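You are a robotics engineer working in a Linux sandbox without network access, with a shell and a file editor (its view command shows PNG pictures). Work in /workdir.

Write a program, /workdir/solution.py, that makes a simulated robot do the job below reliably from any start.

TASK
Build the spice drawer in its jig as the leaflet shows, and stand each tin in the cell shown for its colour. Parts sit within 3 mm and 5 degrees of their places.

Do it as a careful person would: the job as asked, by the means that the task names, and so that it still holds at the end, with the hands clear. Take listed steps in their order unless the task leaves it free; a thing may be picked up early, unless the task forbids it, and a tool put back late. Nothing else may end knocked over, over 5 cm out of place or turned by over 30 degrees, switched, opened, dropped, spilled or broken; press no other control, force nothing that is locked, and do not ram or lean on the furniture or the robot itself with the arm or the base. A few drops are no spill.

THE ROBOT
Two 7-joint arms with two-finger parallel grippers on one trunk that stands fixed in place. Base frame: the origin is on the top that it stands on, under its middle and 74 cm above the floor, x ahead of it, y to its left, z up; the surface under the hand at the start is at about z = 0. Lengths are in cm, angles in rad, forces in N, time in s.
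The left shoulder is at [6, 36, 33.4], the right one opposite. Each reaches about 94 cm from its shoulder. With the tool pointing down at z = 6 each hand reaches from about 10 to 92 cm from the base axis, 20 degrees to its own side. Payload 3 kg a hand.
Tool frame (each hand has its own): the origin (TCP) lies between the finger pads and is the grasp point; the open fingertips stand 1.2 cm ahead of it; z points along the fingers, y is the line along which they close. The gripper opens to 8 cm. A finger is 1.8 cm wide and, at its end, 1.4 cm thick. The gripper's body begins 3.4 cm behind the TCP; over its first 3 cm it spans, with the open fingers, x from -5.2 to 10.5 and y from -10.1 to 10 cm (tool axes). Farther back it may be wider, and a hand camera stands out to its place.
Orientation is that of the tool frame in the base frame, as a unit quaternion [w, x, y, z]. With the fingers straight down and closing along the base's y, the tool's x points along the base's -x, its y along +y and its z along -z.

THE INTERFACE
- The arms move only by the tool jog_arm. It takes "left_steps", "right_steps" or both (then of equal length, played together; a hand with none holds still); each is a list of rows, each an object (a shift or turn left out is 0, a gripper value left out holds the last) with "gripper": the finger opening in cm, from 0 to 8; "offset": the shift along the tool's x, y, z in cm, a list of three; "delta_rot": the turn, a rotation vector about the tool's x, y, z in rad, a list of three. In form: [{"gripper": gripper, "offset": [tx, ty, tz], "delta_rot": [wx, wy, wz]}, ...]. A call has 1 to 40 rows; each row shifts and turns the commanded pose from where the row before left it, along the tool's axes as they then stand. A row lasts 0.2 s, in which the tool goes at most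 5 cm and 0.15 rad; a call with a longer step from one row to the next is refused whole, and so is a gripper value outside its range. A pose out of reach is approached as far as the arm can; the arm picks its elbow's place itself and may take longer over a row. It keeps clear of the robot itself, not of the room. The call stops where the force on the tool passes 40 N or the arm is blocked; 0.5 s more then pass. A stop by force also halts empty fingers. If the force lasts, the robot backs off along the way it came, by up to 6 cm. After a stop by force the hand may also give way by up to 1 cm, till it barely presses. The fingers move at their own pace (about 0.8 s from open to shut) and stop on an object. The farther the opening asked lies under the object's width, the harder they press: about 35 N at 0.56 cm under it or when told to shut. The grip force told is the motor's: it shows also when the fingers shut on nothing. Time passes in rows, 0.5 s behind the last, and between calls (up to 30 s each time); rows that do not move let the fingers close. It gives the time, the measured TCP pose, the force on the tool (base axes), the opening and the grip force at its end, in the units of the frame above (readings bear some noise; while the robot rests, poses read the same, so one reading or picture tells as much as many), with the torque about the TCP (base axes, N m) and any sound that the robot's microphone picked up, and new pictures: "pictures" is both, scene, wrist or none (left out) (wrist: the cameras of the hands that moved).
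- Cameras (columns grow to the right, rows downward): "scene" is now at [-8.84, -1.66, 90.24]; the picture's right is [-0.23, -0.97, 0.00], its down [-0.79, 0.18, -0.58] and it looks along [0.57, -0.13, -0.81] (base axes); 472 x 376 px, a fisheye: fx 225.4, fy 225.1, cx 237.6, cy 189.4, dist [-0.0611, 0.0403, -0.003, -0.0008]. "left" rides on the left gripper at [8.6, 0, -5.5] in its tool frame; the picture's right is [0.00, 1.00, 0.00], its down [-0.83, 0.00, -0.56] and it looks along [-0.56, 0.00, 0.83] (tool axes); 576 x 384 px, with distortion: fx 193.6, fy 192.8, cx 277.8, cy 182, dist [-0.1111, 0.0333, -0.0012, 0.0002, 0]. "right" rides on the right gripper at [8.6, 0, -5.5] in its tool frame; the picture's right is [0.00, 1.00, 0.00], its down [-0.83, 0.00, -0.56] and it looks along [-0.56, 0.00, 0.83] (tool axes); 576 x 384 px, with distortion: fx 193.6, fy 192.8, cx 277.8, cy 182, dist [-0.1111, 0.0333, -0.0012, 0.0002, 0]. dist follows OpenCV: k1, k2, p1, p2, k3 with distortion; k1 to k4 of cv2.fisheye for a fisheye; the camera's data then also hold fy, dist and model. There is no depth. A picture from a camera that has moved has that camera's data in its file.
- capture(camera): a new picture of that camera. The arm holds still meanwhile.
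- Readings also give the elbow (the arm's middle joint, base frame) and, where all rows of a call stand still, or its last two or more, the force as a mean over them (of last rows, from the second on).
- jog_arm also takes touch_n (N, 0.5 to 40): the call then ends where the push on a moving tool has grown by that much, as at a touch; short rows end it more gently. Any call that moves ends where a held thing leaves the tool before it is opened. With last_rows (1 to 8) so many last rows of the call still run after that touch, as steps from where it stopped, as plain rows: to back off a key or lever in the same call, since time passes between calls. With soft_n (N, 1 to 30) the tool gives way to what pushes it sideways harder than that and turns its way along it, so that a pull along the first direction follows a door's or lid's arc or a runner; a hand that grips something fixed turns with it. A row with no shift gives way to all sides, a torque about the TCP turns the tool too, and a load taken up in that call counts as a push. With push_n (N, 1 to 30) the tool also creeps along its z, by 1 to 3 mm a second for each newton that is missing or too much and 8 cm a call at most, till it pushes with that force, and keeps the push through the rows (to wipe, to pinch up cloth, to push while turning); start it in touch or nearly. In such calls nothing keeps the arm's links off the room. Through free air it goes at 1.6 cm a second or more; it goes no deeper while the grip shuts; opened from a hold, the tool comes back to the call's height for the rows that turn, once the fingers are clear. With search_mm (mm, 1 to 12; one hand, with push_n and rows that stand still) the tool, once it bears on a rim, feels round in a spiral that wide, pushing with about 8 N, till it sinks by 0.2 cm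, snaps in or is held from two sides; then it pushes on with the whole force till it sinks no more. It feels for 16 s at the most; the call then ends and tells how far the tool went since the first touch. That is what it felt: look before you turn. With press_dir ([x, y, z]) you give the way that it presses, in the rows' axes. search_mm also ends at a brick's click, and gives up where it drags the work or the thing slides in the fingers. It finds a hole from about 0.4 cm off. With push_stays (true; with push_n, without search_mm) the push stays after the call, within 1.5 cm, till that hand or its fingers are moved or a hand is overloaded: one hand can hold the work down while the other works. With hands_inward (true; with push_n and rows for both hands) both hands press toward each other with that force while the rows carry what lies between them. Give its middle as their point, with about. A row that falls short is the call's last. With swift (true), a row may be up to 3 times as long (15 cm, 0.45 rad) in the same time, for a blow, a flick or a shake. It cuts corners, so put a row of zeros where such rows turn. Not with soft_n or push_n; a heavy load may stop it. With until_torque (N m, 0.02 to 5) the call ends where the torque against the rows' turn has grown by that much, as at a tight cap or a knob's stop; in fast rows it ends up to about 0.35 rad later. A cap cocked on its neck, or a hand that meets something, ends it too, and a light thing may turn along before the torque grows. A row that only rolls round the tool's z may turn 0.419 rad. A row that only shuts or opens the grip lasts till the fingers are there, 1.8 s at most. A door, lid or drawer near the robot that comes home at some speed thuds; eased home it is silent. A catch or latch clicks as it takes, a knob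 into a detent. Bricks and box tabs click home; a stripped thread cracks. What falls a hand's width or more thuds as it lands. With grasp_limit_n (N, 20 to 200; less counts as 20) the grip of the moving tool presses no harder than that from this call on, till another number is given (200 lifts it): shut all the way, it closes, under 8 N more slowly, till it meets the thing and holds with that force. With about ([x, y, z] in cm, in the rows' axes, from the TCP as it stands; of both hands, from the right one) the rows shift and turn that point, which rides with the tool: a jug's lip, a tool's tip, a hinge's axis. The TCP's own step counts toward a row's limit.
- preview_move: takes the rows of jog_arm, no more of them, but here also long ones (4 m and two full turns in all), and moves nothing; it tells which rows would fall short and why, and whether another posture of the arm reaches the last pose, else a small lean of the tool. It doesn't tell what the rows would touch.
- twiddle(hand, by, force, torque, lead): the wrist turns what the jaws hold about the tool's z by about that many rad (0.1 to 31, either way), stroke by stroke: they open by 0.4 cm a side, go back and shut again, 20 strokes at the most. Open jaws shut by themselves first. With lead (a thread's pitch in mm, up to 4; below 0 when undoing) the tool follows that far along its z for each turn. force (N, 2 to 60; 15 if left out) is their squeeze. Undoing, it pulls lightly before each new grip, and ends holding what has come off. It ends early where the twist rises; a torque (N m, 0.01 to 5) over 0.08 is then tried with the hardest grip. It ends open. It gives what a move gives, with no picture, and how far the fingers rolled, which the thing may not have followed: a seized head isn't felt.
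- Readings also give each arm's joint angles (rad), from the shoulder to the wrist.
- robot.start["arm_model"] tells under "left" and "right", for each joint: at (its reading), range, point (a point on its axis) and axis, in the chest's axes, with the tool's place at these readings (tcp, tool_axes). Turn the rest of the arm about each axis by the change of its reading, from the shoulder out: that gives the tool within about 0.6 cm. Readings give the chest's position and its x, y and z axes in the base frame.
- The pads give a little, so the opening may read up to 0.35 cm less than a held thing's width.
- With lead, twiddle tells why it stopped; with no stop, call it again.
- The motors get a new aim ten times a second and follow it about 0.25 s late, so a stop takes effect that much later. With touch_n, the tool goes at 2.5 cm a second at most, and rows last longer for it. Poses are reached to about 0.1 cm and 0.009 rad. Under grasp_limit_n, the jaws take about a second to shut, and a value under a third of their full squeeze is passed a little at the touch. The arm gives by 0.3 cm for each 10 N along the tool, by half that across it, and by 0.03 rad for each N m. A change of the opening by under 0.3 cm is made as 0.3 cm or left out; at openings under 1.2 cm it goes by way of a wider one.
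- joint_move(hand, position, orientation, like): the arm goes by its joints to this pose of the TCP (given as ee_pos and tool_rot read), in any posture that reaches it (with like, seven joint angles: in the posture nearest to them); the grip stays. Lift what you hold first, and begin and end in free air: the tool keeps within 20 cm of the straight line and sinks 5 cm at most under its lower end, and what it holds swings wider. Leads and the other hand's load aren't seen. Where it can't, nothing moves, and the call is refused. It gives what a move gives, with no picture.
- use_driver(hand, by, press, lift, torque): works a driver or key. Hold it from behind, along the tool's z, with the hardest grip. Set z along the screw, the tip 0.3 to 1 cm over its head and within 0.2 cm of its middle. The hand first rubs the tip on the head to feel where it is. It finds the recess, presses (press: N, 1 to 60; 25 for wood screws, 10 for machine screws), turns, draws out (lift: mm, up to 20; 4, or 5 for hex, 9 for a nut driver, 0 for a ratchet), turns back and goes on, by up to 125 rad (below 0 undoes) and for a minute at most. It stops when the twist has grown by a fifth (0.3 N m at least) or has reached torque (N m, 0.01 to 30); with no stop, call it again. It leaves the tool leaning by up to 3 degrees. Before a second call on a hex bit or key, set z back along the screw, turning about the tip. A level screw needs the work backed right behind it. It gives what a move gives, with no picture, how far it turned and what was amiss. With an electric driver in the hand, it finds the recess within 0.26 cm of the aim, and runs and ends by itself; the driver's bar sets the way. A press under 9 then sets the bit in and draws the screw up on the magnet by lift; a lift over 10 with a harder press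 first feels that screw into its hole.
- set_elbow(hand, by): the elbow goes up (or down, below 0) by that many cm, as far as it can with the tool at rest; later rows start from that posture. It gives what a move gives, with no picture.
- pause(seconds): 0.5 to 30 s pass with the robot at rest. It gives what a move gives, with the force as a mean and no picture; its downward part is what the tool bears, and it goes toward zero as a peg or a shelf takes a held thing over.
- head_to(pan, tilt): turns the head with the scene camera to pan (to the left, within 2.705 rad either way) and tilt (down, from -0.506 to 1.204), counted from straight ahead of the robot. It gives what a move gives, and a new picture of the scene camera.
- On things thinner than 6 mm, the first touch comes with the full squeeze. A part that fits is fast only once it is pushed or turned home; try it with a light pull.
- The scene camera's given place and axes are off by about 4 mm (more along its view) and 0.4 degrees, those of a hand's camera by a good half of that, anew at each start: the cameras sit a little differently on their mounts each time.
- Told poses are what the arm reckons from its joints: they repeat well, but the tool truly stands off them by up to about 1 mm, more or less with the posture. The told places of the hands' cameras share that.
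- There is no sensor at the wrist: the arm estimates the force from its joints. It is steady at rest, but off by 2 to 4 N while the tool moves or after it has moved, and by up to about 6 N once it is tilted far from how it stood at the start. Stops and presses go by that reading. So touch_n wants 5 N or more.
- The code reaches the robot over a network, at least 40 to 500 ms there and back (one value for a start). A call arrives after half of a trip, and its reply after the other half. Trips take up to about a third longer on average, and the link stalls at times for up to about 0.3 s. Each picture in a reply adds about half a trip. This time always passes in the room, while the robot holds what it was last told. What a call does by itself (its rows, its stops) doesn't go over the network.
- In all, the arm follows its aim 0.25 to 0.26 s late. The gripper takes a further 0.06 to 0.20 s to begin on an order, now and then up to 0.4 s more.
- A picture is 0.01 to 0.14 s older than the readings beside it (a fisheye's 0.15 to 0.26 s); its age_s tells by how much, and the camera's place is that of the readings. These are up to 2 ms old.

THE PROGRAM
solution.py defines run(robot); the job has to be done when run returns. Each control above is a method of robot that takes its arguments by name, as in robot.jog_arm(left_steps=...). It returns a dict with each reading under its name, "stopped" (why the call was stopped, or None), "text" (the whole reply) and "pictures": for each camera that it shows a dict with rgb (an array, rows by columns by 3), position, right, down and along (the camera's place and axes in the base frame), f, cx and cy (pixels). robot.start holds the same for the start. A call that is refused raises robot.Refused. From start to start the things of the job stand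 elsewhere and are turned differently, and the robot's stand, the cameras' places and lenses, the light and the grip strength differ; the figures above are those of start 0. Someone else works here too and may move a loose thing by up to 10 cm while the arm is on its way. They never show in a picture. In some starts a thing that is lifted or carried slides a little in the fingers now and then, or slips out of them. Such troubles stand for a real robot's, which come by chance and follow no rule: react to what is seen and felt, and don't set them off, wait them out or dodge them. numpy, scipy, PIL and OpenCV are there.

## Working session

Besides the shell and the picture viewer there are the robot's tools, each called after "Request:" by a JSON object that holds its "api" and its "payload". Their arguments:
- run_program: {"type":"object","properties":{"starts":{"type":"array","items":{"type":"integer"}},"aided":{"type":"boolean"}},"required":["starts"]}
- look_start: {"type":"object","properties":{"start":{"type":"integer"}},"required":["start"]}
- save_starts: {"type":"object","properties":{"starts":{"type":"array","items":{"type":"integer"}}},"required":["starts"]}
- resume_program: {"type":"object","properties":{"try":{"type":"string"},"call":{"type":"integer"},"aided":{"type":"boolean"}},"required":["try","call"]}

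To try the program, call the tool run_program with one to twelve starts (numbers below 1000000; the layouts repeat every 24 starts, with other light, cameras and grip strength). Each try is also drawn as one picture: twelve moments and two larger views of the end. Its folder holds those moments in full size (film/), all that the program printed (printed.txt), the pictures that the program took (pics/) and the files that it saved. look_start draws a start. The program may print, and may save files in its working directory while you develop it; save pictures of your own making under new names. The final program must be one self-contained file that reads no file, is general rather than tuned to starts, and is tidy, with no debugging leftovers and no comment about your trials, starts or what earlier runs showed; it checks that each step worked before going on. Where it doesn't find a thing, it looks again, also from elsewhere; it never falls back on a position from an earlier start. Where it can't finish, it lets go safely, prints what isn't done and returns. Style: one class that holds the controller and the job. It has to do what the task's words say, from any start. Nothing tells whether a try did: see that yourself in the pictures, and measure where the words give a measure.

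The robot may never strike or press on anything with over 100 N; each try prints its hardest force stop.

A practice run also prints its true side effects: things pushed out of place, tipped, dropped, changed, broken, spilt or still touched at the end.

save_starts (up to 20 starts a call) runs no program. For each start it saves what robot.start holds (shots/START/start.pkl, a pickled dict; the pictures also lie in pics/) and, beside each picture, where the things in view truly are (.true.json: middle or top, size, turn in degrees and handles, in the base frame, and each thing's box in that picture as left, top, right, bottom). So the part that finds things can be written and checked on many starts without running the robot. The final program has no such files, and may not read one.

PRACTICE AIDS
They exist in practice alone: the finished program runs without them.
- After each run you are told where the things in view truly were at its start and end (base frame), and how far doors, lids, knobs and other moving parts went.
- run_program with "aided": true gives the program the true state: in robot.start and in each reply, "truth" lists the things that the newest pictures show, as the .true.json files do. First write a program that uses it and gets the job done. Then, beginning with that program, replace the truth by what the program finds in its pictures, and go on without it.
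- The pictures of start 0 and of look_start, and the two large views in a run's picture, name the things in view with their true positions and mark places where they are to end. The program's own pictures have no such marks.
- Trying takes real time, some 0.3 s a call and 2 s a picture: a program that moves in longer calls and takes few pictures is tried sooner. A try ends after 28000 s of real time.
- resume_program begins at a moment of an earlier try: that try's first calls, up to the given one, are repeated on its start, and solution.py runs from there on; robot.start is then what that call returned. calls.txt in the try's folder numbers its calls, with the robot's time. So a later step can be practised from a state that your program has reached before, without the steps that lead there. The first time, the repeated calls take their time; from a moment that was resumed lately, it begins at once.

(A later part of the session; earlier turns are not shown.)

```bash
cd /workdir; ls -la src dev tmp/src_ctx6; wc -l src/*.py; cat src/a_head.py src/b_vision.py
```

```text
dev:
total 376
drwxr-xr-x 2 agent agent  4096 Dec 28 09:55 .
drwxr-xr-x 9 agent agent  4096 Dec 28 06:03 ..
-rw-r--r-- 1 agent agent   687 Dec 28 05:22 c1.py
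-rw-r--r-- 1 agent agent  1688 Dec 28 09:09 collect.py
-rw-r--r-- 1 agent agent   779 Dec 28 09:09 drops.py
-rw-r--r-- 1 agent agent  3545 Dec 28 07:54 e1.py
-rw-r--r-- 1 agent agent 10632 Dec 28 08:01 e2.py
-rw-r--r-- 1 agent agent  7091 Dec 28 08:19 e3.py
-rw-r--r-- 1 agent agent  8804 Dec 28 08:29 e4.py
-rw-r--r-- 1 agent agent  1356 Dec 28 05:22 e5.py
-rw-r--r-- 1 agent agent   832 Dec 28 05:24 e6.py
-rw-r--r-- 1 agent agent  1788 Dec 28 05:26 e7.py
-rw-r--r-- 1 agent agent   842 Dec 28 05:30 e8.py
-rw-r--r-- 1 agent agent  1885 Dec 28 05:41 e9.py
-rw-r--r-- 1 agent agent   290 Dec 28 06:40 ed.py
-rw-r--r-- 1 agent agent   669 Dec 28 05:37 f1.py
-rw-r--r-- 1 agent agent  1525 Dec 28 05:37 f2.py
-rw-r--r-- 1 agent agent   981 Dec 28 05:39 f3.py
-rw-r--r-- 1 agent agent   974 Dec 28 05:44 f4.py
-rw-r--r-- 1 agent agent   813 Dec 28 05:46 f5.py
-rw-r--r-- 1 agent agent  1174 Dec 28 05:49 f6.py
-rw-r--r-- 1 agent agent  4346 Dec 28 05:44 ft.py
-rw-r--r-- 1 agent agent  1036 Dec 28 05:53 g1.py
-rw-r--r-- 1 agent agent  2089 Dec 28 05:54 g2.py
-rw-r--r-- 1 agent agent  1844 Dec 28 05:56 g3.py
-rw-r--r-- 1 agent agent   743 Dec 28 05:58 g4.py
-rw-r--r-- 1 agent agent  1547 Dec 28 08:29 gather.py
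-rw-r--r-- 1 agent agent   588 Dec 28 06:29 h1.py
-rw-r--r-- 1 agent agent   856 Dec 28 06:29 h2.py
-rw-r--r-- 1 agent agent  1256 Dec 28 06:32 h3.py
-rw-r--r-- 1 agent agent  1101 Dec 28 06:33 h4.py
-rw-r--r-- 1 agent agent  1201 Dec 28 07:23 k1.py
-rw-r--r-- 1 agent agent   308 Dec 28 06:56 k2.py
-rw-r--r-- 1 agent agent   809 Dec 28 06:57 k3.py
-rw-r--r-- 1 agent agent   390 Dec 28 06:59 k4.py
-rw-r--r-- 1 agent agent   637 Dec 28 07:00 k5.py
-rw-r--r-- 1 agent agent   790 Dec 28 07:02 k6.py
-rw-r--r-- 1 agent agent  1515 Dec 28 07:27 k7.py
-rw-r--r-- 1 agent agent   643 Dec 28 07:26 k8.py
-rw-r--r-- 1 agent agent  1004 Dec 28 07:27 k9.py
-rw-r--r-- 1 agent agent  2139 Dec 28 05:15 kin.py
-rw-r--r-- 1 agent agent   857 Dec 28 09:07 lg.py
-rw-r--r-- 1 agent agent  3371 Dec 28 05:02 lib.py
-rw-r--r-- 1 agent agent   930 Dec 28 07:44 m1.py
-rw-r--r-- 1 agent agent  1183 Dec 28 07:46 m2.py
-rw-r--r-- 1 agent agent  1122 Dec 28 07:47 m3.py
-rw-r--r-- 1 agent agent   537 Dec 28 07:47 m4.py
-rw-r--r-- 1 agent agent  1462 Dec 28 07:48 m5.py
-rw-r--r-- 1 agent agent   698 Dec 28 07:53 m6.py
-rw-r--r-- 1 agent agent   555 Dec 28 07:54 m7.py
-rw-r--r-- 1 agent agent   688 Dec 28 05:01 mont.py
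-rw-r--r-- 1 agent agent  2095 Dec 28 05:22 mv.py
-rw-r--r-- 1 agent agent  1098 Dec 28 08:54 n1.py
-rw-r--r-- 1 agent agent   618 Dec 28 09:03 n2.py
-rw-r--r-- 1 agent agent   656 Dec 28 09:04 n3.py
-rw-r--r-- 1 agent agent  2324 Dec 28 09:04 n4.py
-rw-r--r-- 1 agent agent  1502 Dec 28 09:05 n5.py
-rw-r--r-- 1 agent agent   983 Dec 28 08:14 o1.py
-rw-r--r-- 1 agent agent   679 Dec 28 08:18 o2.py
-rw-r--r-- 1 agent agent  5323 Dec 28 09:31 old_fallen.py
-rw-r--r-- 1 agent agent  1326 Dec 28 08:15 oracle.py
-rw-r--r-- 1 agent agent   365 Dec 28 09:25 p1.py
-rw-r--r-- 1 agent agent  1080 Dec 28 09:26 p2.py
-rw-r--r-- 1 agent agent  1532 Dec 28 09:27 p3.py
-rw-r--r-- 1 agent agent   951 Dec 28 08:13 plot.py
-rw-r--r-- 1 agent agent   531 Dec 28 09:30 q1.py
-rw-r--r-- 1 agent agent  1066 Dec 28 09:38 q2.py
-rw-r--r-- 1 agent agent  1349 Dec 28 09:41 q3.py
-rw-r--r-- 1 agent agent   732 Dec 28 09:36 q4.py
-rw-r--r-- 1 agent agent   777 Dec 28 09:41 q5.py
-rw-r--r-- 1 agent agent   493 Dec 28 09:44 q6.py
-rw-r--r-- 1 agent agent  2685 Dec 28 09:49 q7.py
-rw-r--r-- 1 agent agent  1133 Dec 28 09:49 q8.py
-rw-r--r-- 1 agent agent  1359 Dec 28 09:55 q9.py
-rw-r--r-- 1 agent agent  1340 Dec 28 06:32 rp.py
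-rw-r--r-- 1 agent agent  1061 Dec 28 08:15 s1.py
-rw-r--r-- 1 agent agent   513 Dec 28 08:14 selfie.py
-rw-r--r-- 1 agent agent   571 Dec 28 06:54 sh.py
-rw-r--r-- 1 agent agent   600 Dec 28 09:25 sites.py
-rw-r--r-- 1 agent agent  4922 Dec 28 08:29 spy.py
-rw-r--r-- 1 agent agent   197 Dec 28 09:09 t0.py
-rw-r--r-- 1 agent agent   134 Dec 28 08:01 tins_only.py
-rw-r--r-- 1 agent agent   896 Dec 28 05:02 tr.py
-rwxr-xr-x 1 agent agent   279 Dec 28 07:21 tt.sh
-rw-r--r-- 1 agent agent  1603 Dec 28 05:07 viz.py
-rw-r--r-- 1 agent agent  1403 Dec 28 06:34 x1.py

src:
total 100
drwxr-xr-x 2 agent agent  4096 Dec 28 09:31 .
drwxr-xr-x 9 agent agent  4096 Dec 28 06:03 ..
-rw-r--r-- 1 agent agent  1411 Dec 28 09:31 a_head.py
-rw-r--r-- 1 agent agent 14580 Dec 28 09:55 b_vision.py
-rw-r--r-- 1 agent agent  6761 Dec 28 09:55 c_kit.py
-rw-r--r-- 1 agent agent  5538 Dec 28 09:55 d_tins.py
-rw-r--r-- 1 agent agent  1409 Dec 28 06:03 e_leaflet.py
-rw-r--r-- 1 agent agent  5764 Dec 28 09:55 f_arms.py
-rw-r--r-- 1 agent agent 10487 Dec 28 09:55 f_fallen.py
-rw-r--r-- 1 agent agent 31655 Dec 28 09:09 g_job.py

tmp/src_ctx6:
total 100
drwxr-xr-x 2 agent agent  4096 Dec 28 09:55 .
drwxr-xr-x 4 agent agent  4096 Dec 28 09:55 ..
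-rw-r--r-- 1 agent agent  1411 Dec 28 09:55 a_head.py
-rw-r--r-- 1 agent agent 14078 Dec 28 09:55 b_vision.py
-rw-r--r-- 1 agent agent  6552 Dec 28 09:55 c_kit.py
-rw-r--r-- 1 agent agent  4387 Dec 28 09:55 d_tins.py
-rw-r--r-- 1 agent agent  1409 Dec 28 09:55 e_leaflet.py
-rw-r--r-- 1 agent agent  5718 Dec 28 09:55 f_arms.py
-rw-r--r-- 1 agent agent 10840 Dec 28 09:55 f_fallen.py
-rw-r--r-- 1 agent agent 31655 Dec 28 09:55 g_job.py
   53 src/a_head.py
  300 src/b_vision.py
  115 src/c_kit.py
  117 src/d_tins.py
   30 src/e_leaflet.py
  119 src/f_arms.py
  187 src/f_fallen.py
  603 src/g_job.py
 1524 total
"""Build the spice drawer in its jig and stand the tins in their cells. Lengths in cm, angles in rad."""
import re
from itertools import islice, product
from types import SimpleNamespace as Record

import cv2
import numpy as np
from scipy.ndimage import gaussian_filter, gaussian_filter1d, maximum_filter
from scipy.optimize import linear_sum_assignment
from scipy.spatial import cKDTree
from scipy.spatial.transform import Rotation


# ---------------------------------------------------------------- poses (4 x 4 matrices)

def pose(place=(0, 0, 0), turn=(0, 0, 0)):
    T = np.eye(4)
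    T[:3, :3] = cv2.Rodrigues(np.array(turn, float))[0]
    T[:3, 3] = place
    return T


def inverse(T):
    S = np.eye(4)
    S[:3, :3] = T[:3, :3].T
    S[:3, 3] = -T[:3, :3].T @ T[:3, 3]
    return S


def carry(T, points):
    return np.asarray(points, float) @ T[:3, :3].T + T[:3, 3]


def turn_of(T):
    return Rotation.from_matrix(T[:3, :3]).as_rotvec()


def yaw_of(T):
    return float(np.arctan2(-T[0, 1], T[1, 1]))


def wrap(angle):
    return (angle + np.pi) % (2 * np.pi) - np.pi


def downward(place=(0, 0, 0), yaw=0.0, pitch=0.0, roll=0.0):
    """Tool pose with the fingers down. A positive pitch tips them away from the camera's side, a roll to the left."""
    return pose(place, (0, 0, yaw)) @ pose(turn=(roll, 0, 0)) @ pose(turn=(0, np.pi - pitch, 0))


def shifted(T, by):
    return pose(by) @ T


# ---------------------------------------------------------------- shapes, and frames that carry them

def within(points, boxes):
    p = points[..., None, :]
    return ((p > boxes[:, :, 0]) & (p < boxes[:, :, 1])).all(-1).any(-1)


def merged_blocks(full, planes):
    """A few boxes that cover the full cells of a grid."""
    left, blocks = full.copy(), []
    while left.any():
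        low = np.argwhere(left)[0]
        high = low + 1
        for a in range(3):
            while high[a] < full.shape[a] and full[tuple(map(slice, low, high + np.eye(3, dtype=int)[a]))].all():
                high[a] += 1
        left[tuple(map(slice, low, high))] = False
        blocks.append([(planes[a][low[a]], planes[a][high[a]]) for a in range(3)])
    return np.array(blocks)


def make_shape(solids, cuts=(), vague=(), spacing=0.2):
    """Boxes (x0, x1, y0, y1, z0, z1) less some cuts: the solid blocks, and points along the edges.

    Tiny edges, and those inside the vague boxes, are only roughly known and are left out."""
    solids, cuts, vague = (np.sort(np.array(b, float).reshape(-1, 3, 2)) for b in (solids, cuts, vague))
    planes = [np.unique(np.r_[solids, cuts][:, a].round(3)) for a in range(3)]
    centres = np.stack(np.meshgrid(*[(p[1:] + p[:-1]) / 2 for p in planes], indexing='ij'), -1)
    full = within(centres, solids) & ~within(centres, cuts)
    points, axes, lines = [], [], []
    for a in range(3):
        b, c = (a + 1) % 3, (a + 2) % 3
        cells = np.pad(full, 1).transpose(a, b, c)[1:-1]
        corner = cells[:, 1:, 1:] ^ cells[:, :-1, 1:] ^ cells[:, 1:, :-1] ^ cells[:, :-1, :-1]
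        for j, k in zip(*np.nonzero(corner.any(0))):
            for low, high in planes[a][np.flatnonzero(np.diff(np.r_[0, corner[:, j, k], 0]))].reshape(-1, 2):
                p = np.empty((max(3, int((high - low) / spacing) - 1), 3))
                p[:, a] = np.linspace(low, high, len(p) + 2)[1:-1]
                p[:, b], p[:, c] = planes[b][j], planes[c][k]
                p = p[~within(p, vague) & (high - low > 0.2)]
                points.append(p)
                axes.append(np.tile(np.eye(3)[a], (len(p), 1)))
                lines.append(np.full(len(p), len(lines)))
    points, axes, lines = map(np.concatenate, (points, axes, lines))
    return Record(blocks=merged_blocks(full, planes), points=points, axes=axes, lines=lines)


def crosswise(shape):
    """The shape without the edges that run along its x."""
    keep = np.abs(shape.axes[:, 0]) < 0.9
    return Record(blocks=shape.blocks, points=shape.points[keep], axes=shape.axes[keep], lines=shape.lines[keep])


def make_play(sigma=0.0):
    """How far a frame stands off its supposed pose (shift, turn), and how far it may."""
    return Record(off=np.zeros(6), sigma=np.zeros(6) + sigma)


def make_frame(local, parent=None, play=None, shape=None):
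    return Record(local=local, parent=parent, play=play or make_play(), shape=shape)


def relative(frame):
    return frame.local @ pose(frame.play.off[:3], frame.play.off[3:])


def world(frame):
    return world(frame.parent) @ relative(frame) if frame.parent else relative(frame)


def rebase(frame, sigma=None):
    """Take the frame's present pose as its supposed one."""
    frame.local, frame.play.off = relative(frame), np.zeros(6)
    if sigma is not None:
        frame.play.sigma = np.zeros(6) + sigma


def chain(frame):
    return [frame] + chain(frame.parent) if frame else []


def meets(body, eye, points):
    """On the way from the eye (0) to each point (1) and on: where the body is met."""
    back = inverse(world(body))
    eye = carry(back, eye)
    rates, first = 1 / ((carry(back, points) - eye).T.copy() + 1e-9), np.full(len(points), np.inf)
    for low, high in (body.shape.blocks + [0.01, -0.01] - eye[:, None]).transpose(0, 2, 1)[..., None]:
        a, b = low * rates, high * rates
        enter, leave = np.minimum(a, b).max(0), np.maximum(a, b).min(0)
        first = np.where((enter < leave) & (leave > 0) & (enter < first), enter, first)
    return first


# ---------------------------------------------------------------- pictures

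def told_pose(picture):
    T = pose(picture['position'])
    T[:3, :3] = Rotation.from_matrix(np.c_[picture['right'], picture['down'], picture['along']]).as_matrix()
    return T


def make_view(picture, camera, tool=None):
    """A picture with its camera's frame, the bodies to match in it, and the screens that only stand in the way."""
    return Record(rgb=picture['rgb'].astype(np.float32), camera=camera, tool=tool, bodies=[],
                  screens=[tool] if tool else [], fisheye=picture.get('model') == 'fisheye',
                  focal=np.array([picture['f'], picture.get('fy', picture['f'])]),
                  centre=np.array([picture['cx'], picture['cy']]), dist=np.array(picture['dist'], float))


def eye_of(view):
    return world(view.camera)[:3, 3]


def project(view, points):
    x, y, z = np.moveaxis(carry(inverse(world(view.camera)), points), -1, 0)
    if view.fisheye:
        r = np.hypot(x, y) + 1e-9
        angle = np.minimum(np.arctan2(r, z), 1.5)
        gain = angle * np.polyval(np.r_[view.dist[::-1], 1], angle ** 2) / r
        return np.stack([x * gain, y * gain], -1) * view.focal + view.centre
    k1, k2, p1, p2, k3 = view.dist
    z = np.maximum(z, 0.2 * np.hypot(x, y) + 1e-6)
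    x, y = x / z, y / z
    r2 = x * x + y * y
    gain = 1 + r2 * (k1 + r2 * (k2 + r2 * k3))
    return np.stack([x * gain + 2 * p1 * x * y + p2 * (r2 + 2 * x * x),
                     y * gain + 2 * p2 * x * y + p1 * (r2 + 2 * y * y)], -1) * view.focal + view.centre


def sample(image, pixels):
    """The image's values at an array of pixel places."""
    flat = pixels.reshape(-1, 2).astype(np.float32)
    grid = np.pad(flat, ((0, 1024 - len(flat) % 1024), (0, 0))).reshape(-1, 1024, 2)
    values = cv2.remap(image, grid, None, cv2.INTER_LINEAR, borderMode=cv2.BORDER_REPLICATE)
    return values.reshape(-1, image.shape[2])[:len(flat)].reshape(*pixels.shape[:-1], image.shape[2])


def in_picture(view, pixels):
    inside = ((pixels > 4) & (pixels < np.array(view.rgb.shape[1::-1]) - 5)).all(-1)
    if view.fisheye:
        inside &= np.linalg.norm((pixels - view.centre) / view.focal, axis=-1) < 0.98
    return inside


def sees(view, points):
    seen, eye = in_picture(view, project(view, points)), eye_of(view)
    for body in view.bodies + view.screens:
        seen[seen] = meets(body, eye, points[seen]) >= 1
    return seen


def edge_normals(view, points, axes):
    """Where edge points lie in the picture, and the direction across the edge there."""
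    pixels = project(view, points)
    along = project(view, points + 0.01 * axes) - pixels
    along /= np.linalg.norm(along, axis=-1, keepdims=True) + 1e-12
    return pixels, along[..., ::-1] * [1, -1]


def visible_edges(view, gap=2.5, pitch=5):
    """For each body the edge points in sight that no like edge runs close to: points, directions, line numbers."""
    found = []
    for body in view.bodies:
        T = world(body)
        points, axes = carry(T, body.shape.points), body.shape.axes @ T[:3, :3].T
        rays = points - eye_of(view)
        broadside = np.abs((rays * axes).sum(1)) < 0.96 * np.linalg.norm(rays, axis=1)
        index = np.flatnonzero(sees(view, points) & broadside)
        found.append((index, *edge_normals(view, points[index], axes[index])))
    pixels, normals = (np.concatenate([f[i] for f in found]) for i in (1, 2))
    i, j = cKDTree(pixels).query_pairs(gap + 2.5, output_type='ndarray').T
    apart = np.abs(((pixels[j] - pixels[i]) * normals[i]).sum(1))
    close = (apart > 0.7) & (apart < gap) & (np.abs((normals[i] * normals[j]).sum(1)) > 0.9)
    alone = ~np.isin(np.arange(len(pixels)), np.r_[i[close], j[close]])
    edges = []
    for body, (index, pixels, _) in zip(view.bodies, found):
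        keep, alone = alone[:len(index)], alone[len(index):]
        cells = np.c_[body.shape.lines[index], pixels // pitch][keep]
        index = index[keep][np.unique(cells, axis=0, return_index=True)[1]]
        edges.append((body.shape.points[index], body.shape.axes[index], body.shape.lines[index]))
    return edges


def snap(view, pixels, normals, reach):
    """The offset along each normal to the likeliest colour step, and how far to trust it (0 to 1)."""
    steps = np.arange(-reach - 3, reach + 3.01, 0.5)
    normals = normals[:, None, None]
    across = pixels[:, None, None] + normals * steps[:, None, None]
    strip = sample(view.rgb, across + normals[..., ::-1] * [1, -1] * np.array([[-1.5], [0], [1.5]])).mean(2)
    slope = 2 * np.linalg.norm(gaussian_filter1d(strip, 1.6, axis=1, order=1, mode='nearest'), axis=-1)
    clear = slope / (0.025 * strip.mean((1, 2)) + 1.5)[:, None]
    peak = (slope >= np.roll(slope, 1, 1)) & (slope >= np.roll(slope, -1, 1)) & (np.abs(steps) <= reach)
    best = (peak * np.sqrt(clear) * np.exp(-(steps / reach) ** 2)).argmax(1).clip(1, len(steps) - 2)
    row = np.arange(len(pixels))
    before, top, after = (slope[row, best + k] for k in (-1, 0, 1))
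    offset = steps[best] + 0.25 * ((after - before) / np.maximum(2 * top - before - after, 1e-6)).clip(-1, 1)
    return offset, peak[row, best] * ((clear[row, best] - 0.6) / 2).clip(0, 1)


def slopes_of(view, blur):
    """The picture's colour gradients, in units of what just shows as an edge."""
    image = cv2.GaussianBlur(view.rgb, (0, 0), blur)
    unit = (0.025 * cv2.GaussianBlur(image.mean(-1), (0, 0), 3) + 1.5)[..., None] * 8 / max(blur, 1)
    return [cv2.Sobel(image, cv2.CV_32F, a, 1 - a) / unit for a in (1, 0)]


def support(view, points, axes, slopes):
    """For each edge point whether the picture shows an edge there that runs its way (1) or across it (-1)."""
    pixels, normals = edge_normals(view, points, axes)
    du, dv = (sample(s, pixels) for s in slopes)
    across = np.linalg.norm(du * normals[..., :1] + dv * normals[..., 1:], axis=-1)
    along = np.linalg.norm(du * normals[..., 1:] - dv * normals[..., :1], axis=-1)
    return in_picture(view, pixels) * (across - along) / (np.hypot(across, along) + 1)


def grid(*ranges):
    return np.stack(np.meshgrid(*ranges, indexing='ij'), -1).reshape(-1, len(ranges)).astype(float)


def span(half, step):
    return np.arange(-round(half / step), round(half / step) + 1) * step


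def search(views, body, offsets, blur=1.3, handle=None, sigma=1000.0):
    """Move the body, by its own frame or one that carries it, by that one of the offsets (shift, turn) at which its
    edges show best. Offsets beyond sigma need clear evidence."""
    handle = handle or body
    T, turns = world(handle), Rotation.from_rotvec(offsets[:, 3:]).as_matrix().transpose(0, 2, 1)
    inner, total = inverse(T) @ world(body), -0.4 * np.log1p(((offsets / sigma) ** 2).sum(1))
    for view in views:
        points, axes, lines = next(e for b, e in zip(view.bodies, visible_edges(view, 1, 7)) if b is body)
        points, axes, slopes = carry(inner, points), axes @ inner[:3, :3].T, slopes_of(view, blur)
        for part in np.array_split(np.arange(len(offsets)), 1 + len(offsets) * len(points) // 300000):
            total[part] += support(view, carry(T, points @ turns[part] + offsets[part, None, :3]),
                                   axes @ turns[part] @ T[:3, :3].T, slopes) @ np.bincount(lines)[lines] ** -0.5
    best = offsets[total.argmax()]
    rebase(handle)
    handle.local = handle.local @ pose(best[:3], best[3:])
    return total.max()


def fit(views, plays, reaches=(4, 3, 2)):
    """Adjust the plays till the bodies' edges lie on those in the views. Leaves each body's share of found edges."""
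    plays = list({id(play): play for play in plays}.values())
    slots = {id(play): slice(6 * k, 6 * k + 6) for k, play in enumerate(plays)}
    prior = np.concatenate([np.maximum(play.sigma, 1e-6) for play in plays]) ** -2.0
    for reach in reaches:
        matches = []
        for view in views:
            for body, (points, axes, lines) in zip(view.bodies, visible_edges(view)):
                body.hits = []
                if len(points):
                    T = world(body)
                    pixels, normals = edge_normals(view, carry(T, points), axes @ T[:3, :3].T)
                    offset, trust = snap(view, pixels, normals, reach)
                    crowd = 1 + np.bincount(lines)[lines] / 6
                    matches.append((view, body, points, pixels + normals * offset[:, None], normals, trust, crowd))
        for last in (False, False, True):
            H, g = np.diag(prior), -prior * np.concatenate([play.off for play in plays])
            for view, body, points, goals, normals, trust, crowd in matches:
                points = carry(world(body), points)
                pixels = project(view, points)
                miss = ((goals - pixels) * normals).sum(1)
                rate = ((project(view, points + 0.001 * np.eye(3)[:, None]) - pixels) * normals).sum(-1).T / 0.001
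                J = np.zeros((len(points), len(prior)))
                for sign, frames in ((1, chain(body)), (-1, chain(view.camera))):
                    for frame in (f for f in frames if id(f.play) in slots):
                        T = world(frame)
                        J[:, slots[id(frame.play)]] += sign * np.c_[
                            rate @ T[:3, :3] @ pose(turn=-frame.play.off[3:])[:3, :3],
                            np.cross(points - T[:3, 3], rate) @ T[:3, :3]]
                weight = 2 * trust / crowd / (1 + (miss / (0.35 * reach)) ** 2)
                H += J.T @ (J * weight[:, None])
                g += J.T @ (weight * miss)
                if last:
                    body.hits.extend((np.abs(miss) < 1.2) & (trust > 0.15))
            step = np.linalg.solve(H, g)
            for play in plays:
                play.off += step[slots[id(play)]]
    spread = np.sqrt(np.diag(np.linalg.inv(H)))
    for play in plays:
        play.error = spread[slots[id(play)]]


def found_share(*bodies):
    hits = [hit for body in bodies for hit in body.hits]
    return sum(hits) / max(len(hits), 15)


def edge_merit(views):
    """How well the edges of the views' bodies show, from 0 to 1."""
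    shown = []
    for view in views:
        for body, (points, axes, _) in zip(view.bodies, visible_edges(view, 1, 3)):
            if len(points):
                T = world(body)
                offset, trust = snap(view, *edge_normals(view, carry(T, points), axes @ T[:3, :3].T), 3)
                shown.extend(np.sqrt(trust) * np.exp(-offset ** 2))
    return sum(shown) / (len(shown) + 8 * len(views))
```

```bash
cd /workdir; cat src/c_kit.py src/d_tins.py
```

```text
# ---------------------------------------------------------------- the kit
# The jig's frame lies on the table under the middle of the drawer front's inner face, x towards the back.
# A board's frame lies in the middle of its lower edge, x along it.

STRAIGHT_IN = [(0, -0.25, 0), (0, -1.25, 0)]
ONE_END_FIRST = [(-0.25, 0.05, 0.012), (-0.25, -0.35, 0.025), (0.12, -0.35, 0.025), (0.12, -0.75, 0), (0, -1.25, 0)]


def mirrored(*boxes):
    return list(boxes) + [(x0, x1, -y1, -y0, z0, z1) for x0, x1, y0, y1, z0, z1 in boxes]


def notches(places, y0, y1, z0, z1, half=0.35):
    return [(x - half, x + half, y0, y1, z0, z1) for x in places]


def divider_shape(half, slots, chamfered, mouth):
    """A divider whose top is chamfered to that distance on both sides of some places."""
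    return make_shape([(-half, half, -0.3, 0.3, 0, 3.6)], slots + notches(chamfered, -0.3, 0.3, 3.45, 3.6, mouth),
                      vague=notches(np.add.outer(chamfered, (-mouth, mouth)).ravel(), -1, 1, 3.4, 3.5, 0.05))


def side_shape(inner):
    return make_shape([(-9.6, 10.4, -0.6, 0.6, 0, 5.2), (-10.4, -9.6, -0.3, 0.3, 0, 5.2)],
                      notches((-4.3, 1.7, 8), 0, 0.6 * inner, 0, 5.2),
                      vague=[(7.4, 8.6, -1, 1, -1, 6), (-11, -9.61, -1, 1, -1, 6)])


def joined(a, b):
    return Record(lines=np.r_[a.lines, b.lines + a.lines.max() + 1],
                  **{key: np.r_[getattr(a, key), getattr(b, key)] for key in ('blocks', 'points', 'axes')})


def make_board(name, shape, racked, place, yaw=0.0, grip=0.0, entries=((6.0, 0),), way_in=STRAIGHT_IN, drop=0.0):
    """A board with its places in rack and drawer, and how it is handled.

    grip: where along it the fingers go. entries: the heights of its foot at which it meets slots, each with a shift
    along it that keeps its shoulder free. way_in: its shifts along and down, and its tilts, from just over a slot on.
    drop: how far over the floor the hand must leave it to stay off the drawer's front."""
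    low, high = shape.blocks[:, :, 0].min(0), shape.blocks[:, :, 1].max(0)
    return Record(name=name, shape=shape, half=high[0], thick=high[1] - low[1], height=high[2],
                  racked=pose((*racked, RACK_FLOOR)), seated=pose((*place, FLOOR), (0, 0, yaw)),
                  grip=grip, entries=entries, way_in=way_in, drop=drop,
                  frame=None, lost=None, lane=None, marks=None, tries=0, done=False)


def make_boards():
    """The boards in the order of the leaflet."""
    across, groove_and_fork = -np.pi / 2, ((FRONT_TOP, 0.25), (3.7, -0.02))
    return [make_board('left side', LEFT_SIDE, (7.1, 21.5), (9.6, 15.3), grip=-1.0, entries=groove_and_fork),
            make_board('right side', RIGHT_SIDE, (7.1, 25.2), (9.6, -15.3), grip=-1.0, entries=groove_and_fork),
            make_board('back', BACK, (7.5, 28.9), (17.6, 0), across, way_in=ONE_END_FIRST),
            make_board('rear long divider', LONG, (7.5, 32.6), (11.3, 0), across, way_in=ONE_END_FIRST),
            make_board('front long divider', LONG, (7.5, 36.3), (5.3, 0), across, way_in=ONE_END_FIRST, drop=1.3)] + [
        make_board(f'short divider {k + 1}', SHORT, racked, (10.65, 6 * k - 9), grip=2.15, entries=((6.0, -0.1), (2.6, 0)))
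        for k, racked in enumerate([(15.9, 40), (15.9, 43.7), (-1, 40), (-1, 43.7)])]


FLOOR, RACK_FLOOR, FRONT_TOP = 0.8, 0.6, 8.2
SLOTS = (-9, -3, 3, 9)
DRAWER = joined(make_shape([(0, 18.25, -15.9, 15.9, 0, FLOOR), (-1.6, 0, -17.5, 17.5, 0, FRONT_TOP)],
                           mirrored((-0.83, 0, 14.95, 15.65, FLOOR, FRONT_TOP))),
                make_shape([(-2.07, -1.6, -17.5, 17.5, 0, FRONT_TOP)]))
RACK = make_shape([(-8.4, 23.2, y, y + 0.8, 0, 1.8) for k, half in enumerate([0.7] * 3 + [0.4] * 4)
                   for y in 21.5 + 3.7 * k + np.array([half, -half - 0.8])] + [(-8.4, 23.2, 20, 44.9, 0, RACK_FLOOR)],
                  vague=[(-9, 24, 19, 46, -1, 1.7)], spacing=0.7)
FITTINGS = make_shape([(-5.5, -2.07, -2, 2, 2, 6)] + mirrored((18.1, 21.5, 13.6, 17.2, 0, 3.6)), spacing=50)
FRONT = make_shape([(-1.62, 0.02, -17.52, 17.52, FLOOR, FRONT_TOP + 0.02)], spacing=50)
TRUNK = make_shape([(-7.5, 7.5, -7.5, 7.5, 0, 4), (-7, 4, -4, 4, 0, 22)] + mirrored((-1, 13, 29, 43, 0, 22)), spacing=50)
LEFT_SIDE, RIGHT_SIDE = side_shape(-1), side_shape(1)
BACK = make_shape([(-14.7, 14.7, -0.6, 0.6, 0, 5.2), (-15.25, 15.25, -0.3, 0.3, 0, 5.2)],
                  notches(SLOTS, -0.6, -0.05, 0, 5.2),
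                  vague=[(14.6, 16, -1, 1, -1, 6), (-16, -14.6, -1, 1, -1, 6)])
LONG = divider_shape(15.23, notches(SLOTS, -0.3, 0.3, 1.77, 3.6), SLOTS, 0.5)
SHORT = divider_shape(6.7, notches((-5.35, 0.65), -0.3, 0.3, 0, 1.83), (-6.7, 6.7), 0.15)


def gripper_shape(opening):
    """What of the hand shows in its own camera, a little enlarged, in the tool's frame."""
    half = opening / 2
    return make_shape([(-3.4, 3.4, -10.2, 10.2, -9, -3.3)] + mirrored(
        (-1.1, 1.1, half - 0.02, half + 1.6, -1.2, 1.4), (-1.25, 1.25, half + 0.2, half + 2.3, -2.2, -1.2),
        (-1.25, 1.25, half + 0.2, half + 2.9, -3.3, -2.2)), spacing=50)


def colour_steps(view, points):
    """The colour steps along rows of points in the tool's frame, each scaled to under 1."""
    image = np.log(cv2.GaussianBlur(view.rgb, (0, 0), 0.8) + 12)
    steps = 30 * np.diff(sample(image, project(view, carry(world(view.tool), points))), axis=-2)
    return steps / (np.linalg.norm(steps, axis=-1, keepdims=True) + 1)


def top_marks(board, view):
    """How the top of a held board shows in the hand's camera, along two rows."""
    ends = carry(relative(board.frame), grid((-board.half - 0.15, board.half + 0.15), [0], [board.height]))
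    eye, top = relative(view.camera)[:3, 3], ends[:, 2].mean()
    xs = eye[0] - (top - eye[2]) * np.tan(np.arange(-0.15, 1.27, 0.005))
    xs = xs[(xs > ends[:, 0].min()) & (xs < ends[:, 0].max())]
    points = np.array([grid(xs, [side * board.thick], [top]) for side in (-0.3, 0.3)])
    return Record(points=points, steps=colour_steps(view, points), slid=0.0)


def slip_of(marks, view):
    """How a board has moved in the fingers since its marks were noted: along, down, and in tilt."""
    slips = grid(span(0.5, 0.05), span(0.7, 0.1) + 0.4, span(0.24, 0.01))
    x, y, z = np.moveaxis(marks.points, -1, 0)
    scores = -0.03 * np.log1p(((slips / (0.1, 0.05, 0.02)) ** 2).sum(1))
    for part in np.array_split(np.arange(len(slips)), 20):
        along, down, tilt = slips[part].T[:, :, None, None]
        c, s = np.cos(tilt), np.sin(tilt)
        steps = colour_steps(view, np.stack([along + c * x + s * z, y + 0 * c, down + c * z - s * x], -1))
        scores[part] += (steps * marks.steps).sum(-1).clip(0).sum((1, 2)) / (marks.steps ** 2).sum()
    return slips[scores.argmax()]


# ---------------------------------------------------------------- tins

TIN_TOP, TIN_RADIUS, CAP_RADIUS = 6.9, 2.3, 1.9


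def ring(radius, z, angles):
    return np.c_[radius * np.cos(angles), radius * np.sin(angles), np.full(len(angles), z)]


def tin_shape(step, *arcs):
    """The edges that a tin shows to an eye in the direction of its x: its outline, and arcs (radius, height, middle,
    half angle) of its rims."""
    points, axes = [], []
    for radius, z, middle, half in arcs:
        for angles in np.array_split(middle + span(half, step / radius), round(half * 1.3)):
            points.append(ring(radius, z, angles))
            axes.append(ring(1, 0, angles + np.pi / 2))
    for radius, z, half in ((TIN_RADIUS, 2.5, 1.9), (CAP_RADIUS, 6.05, 0.5)):
        for y in (-radius, radius):
            points.append(grid([0], [y], z + span(half, step)))
            axes.append(np.tile([0, 0, 1.0], (len(points[-1]), 1)))
    blocks = [[(-r * a, r * a), (-r * b, r * b), (0.05, top)] for r, top in ((TIN_RADIUS, 4.7), (CAP_RADIUS, 6.85))
              for a, b in ((0.88, 0.35), (0.35, 0.88), (0.67, 0.67))]
    lines = np.repeat(np.arange(len(points)), [len(p) for p in points])
    return Record(points=np.concatenate(points), axes=np.concatenate(axes), lines=lines, blocks=np.array(blocks))


TIN, ROUGH_TIN = (tin_shape(step, (1.87, TIN_TOP, 0, 3.1), (TIN_RADIUS, 0, 0, 1)) for step in (0.2, 0.9))
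NEAR_TIN = tin_shape(0.2, (1.87, 6.8, np.pi, 2))
FALLEN_TIN = tin_shape(0.2, (1.85, 6.85, 0, 3.1), (2.25, 0.05, 0, 3.1))
TIN_SURFACE = np.concatenate([ring(radius, z, span(3, 0.3)) for radius, z in (
    (1, 0), (TIN_RADIUS, 0), (TIN_RADIUS, 1.2), (TIN_RADIUS, 2.4), (TIN_RADIUS, 3.6), (TIN_RADIUS, 4.8),
    (CAP_RADIUS, 6), (CAP_RADIUS, TIN_TOP), (0.8, TIN_TOP))])


def make_tin(name, cell):
    """A tin with its cell, its colours as seen so far, and the grips that were tried on it where it stands."""
    return Record(name=name, shape=TIN, height=TIN_TOP, cell=cell, colours=np.zeros((0, 3)), tried=[],
                  frame=None, lost=None, done=False)


def grip_place(lean):
    """For fingers that lean so far off a tin's axis: how far up it they take the tin, and how wide it is there."""
    if abs(lean) < 1.4:
        return 5.4 + 1.2 * np.cos(lean) + 0.9 * np.sin(abs(lean)), 2 * CAP_RADIUS
    return 2.4 + 1.2 * np.cos(lean), 2 * TIN_RADIUS


def stands(T):
    return T[2, 2] > 0.99


def facing(view, tin, shape=TIN):
    """The tin as a body for this view."""
    x, y, _ = carry(inverse(world(tin)), eye_of(view))
    return make_frame(pose(turn=(0, 0, np.arctan2(y, x))), tin, shape=shape)


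def turned_to(eye, feet, vectors):
    """Vectors of the tin's shape, turned as the eye sees them on a tin at each of these feet."""
    way = eye[:2] - feet[:, :2]
    c, s = (way / np.linalg.norm(way, axis=1, keepdims=True).clip(1e-6)).T[:, :, None]
    x, y, z = vectors.T
    return np.stack([c * x - s * y, s * x + c * y, z + 0 * c], -1)


def tin_scores(view, feet):
    """How well a tin standing at each foot point would suit the picture; nan where its cap is out of sight."""
    eye, slopes = eye_of(view), slopes_of(view, 1.0)
    seen = np.flatnonzero(np.all([sees(view, feet + p) for p in ring(2, TIN_TOP, np.arange(4) * np.pi / 2)], 0))
    scores = np.full(len(feet), np.nan)
    rim = ROUGH_TIN.points[:, 2] == TIN_TOP
    for part in np.array_split(seen, 1 + len(seen) // 8000):
        points = turned_to(eye, feet[part], ROUGH_TIN.points) + feet[part, None]
        shown = support(view, points, turned_to(eye, feet[part], ROUGH_TIN.axes), slopes)
        slant = (np.linalg.norm(eye[:2] - feet[part, :2], axis=1) / (eye[2] - 3) * 1.5).clip(0, 1) / 2
        scores[part] = shown[:, rim].mean(1) * (1 - slant) + shown[:, ~rim].mean(1) * slant
    return scores


def tin_map(views, xs, ys):
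    """A grid of foot points, and how well a tin at each would suit all these views."""
    feet = grid(xs, ys, [0])
    scores = np.array([tin_scores(view, feet) for view in views]).reshape(len(views), len(xs), len(ys))
    seen = ~np.isnan(scores)
    scores = maximum_filter(np.nan_to_num(scores), (1, 3, 3))
    return feet, cv2.GaussianBlur(((scores * seen).sum(0) + 0.15) / (seen.sum(0) + 1), (0, 0), 0.7).ravel()


def peaks(feet, scores, count):
    """The best few foot points, no two closer than tins can stand, with their scores."""
    scores, found = scores.copy(), []
    for _ in range(count):
        found.append((feet[scores.argmax()], scores.max()))
        scores[np.linalg.norm(feet - found[-1][0], axis=1) < 4.4] = -1
    return found


def colours_on(view, tin, heights):
    """The colours that show on a tin's cap, and at these heights on its side."""
    angles = span(0.8, 0.1)
    points = carry(world(facing(view, tin)), np.concatenate(
        [ring(TIN_RADIUS + 0.05, z, angles) for z in heights] + [ring(CAP_RADIUS + 0.05, 6.1, angles)]))
    return sample(view.rgb, project(view, points[sees(view, points)]))


def tin_colour(view, tin):
    """The median colour of the unlabelled bands of a tin's side, or nan where too little of them shows."""
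    colours = colours_on(view, tin, (0.6, 3.9, 4.2))
    return np.median(colours, 0) if len(colours) > 25 else np.full(3, np.nan)


def note_colours(view, tin):
    points = carry(world(tin.frame), ring(1.4, TIN_TOP, span(3, 0.2)))
    tin.colours = np.r_[tin.colours, colours_on(view, tin.frame, (0.6, 1.4, 2.2, 3, 3.8, 4.3)),
                        sample(view.rgb, project(view, points[sees(view, points)]))]
```

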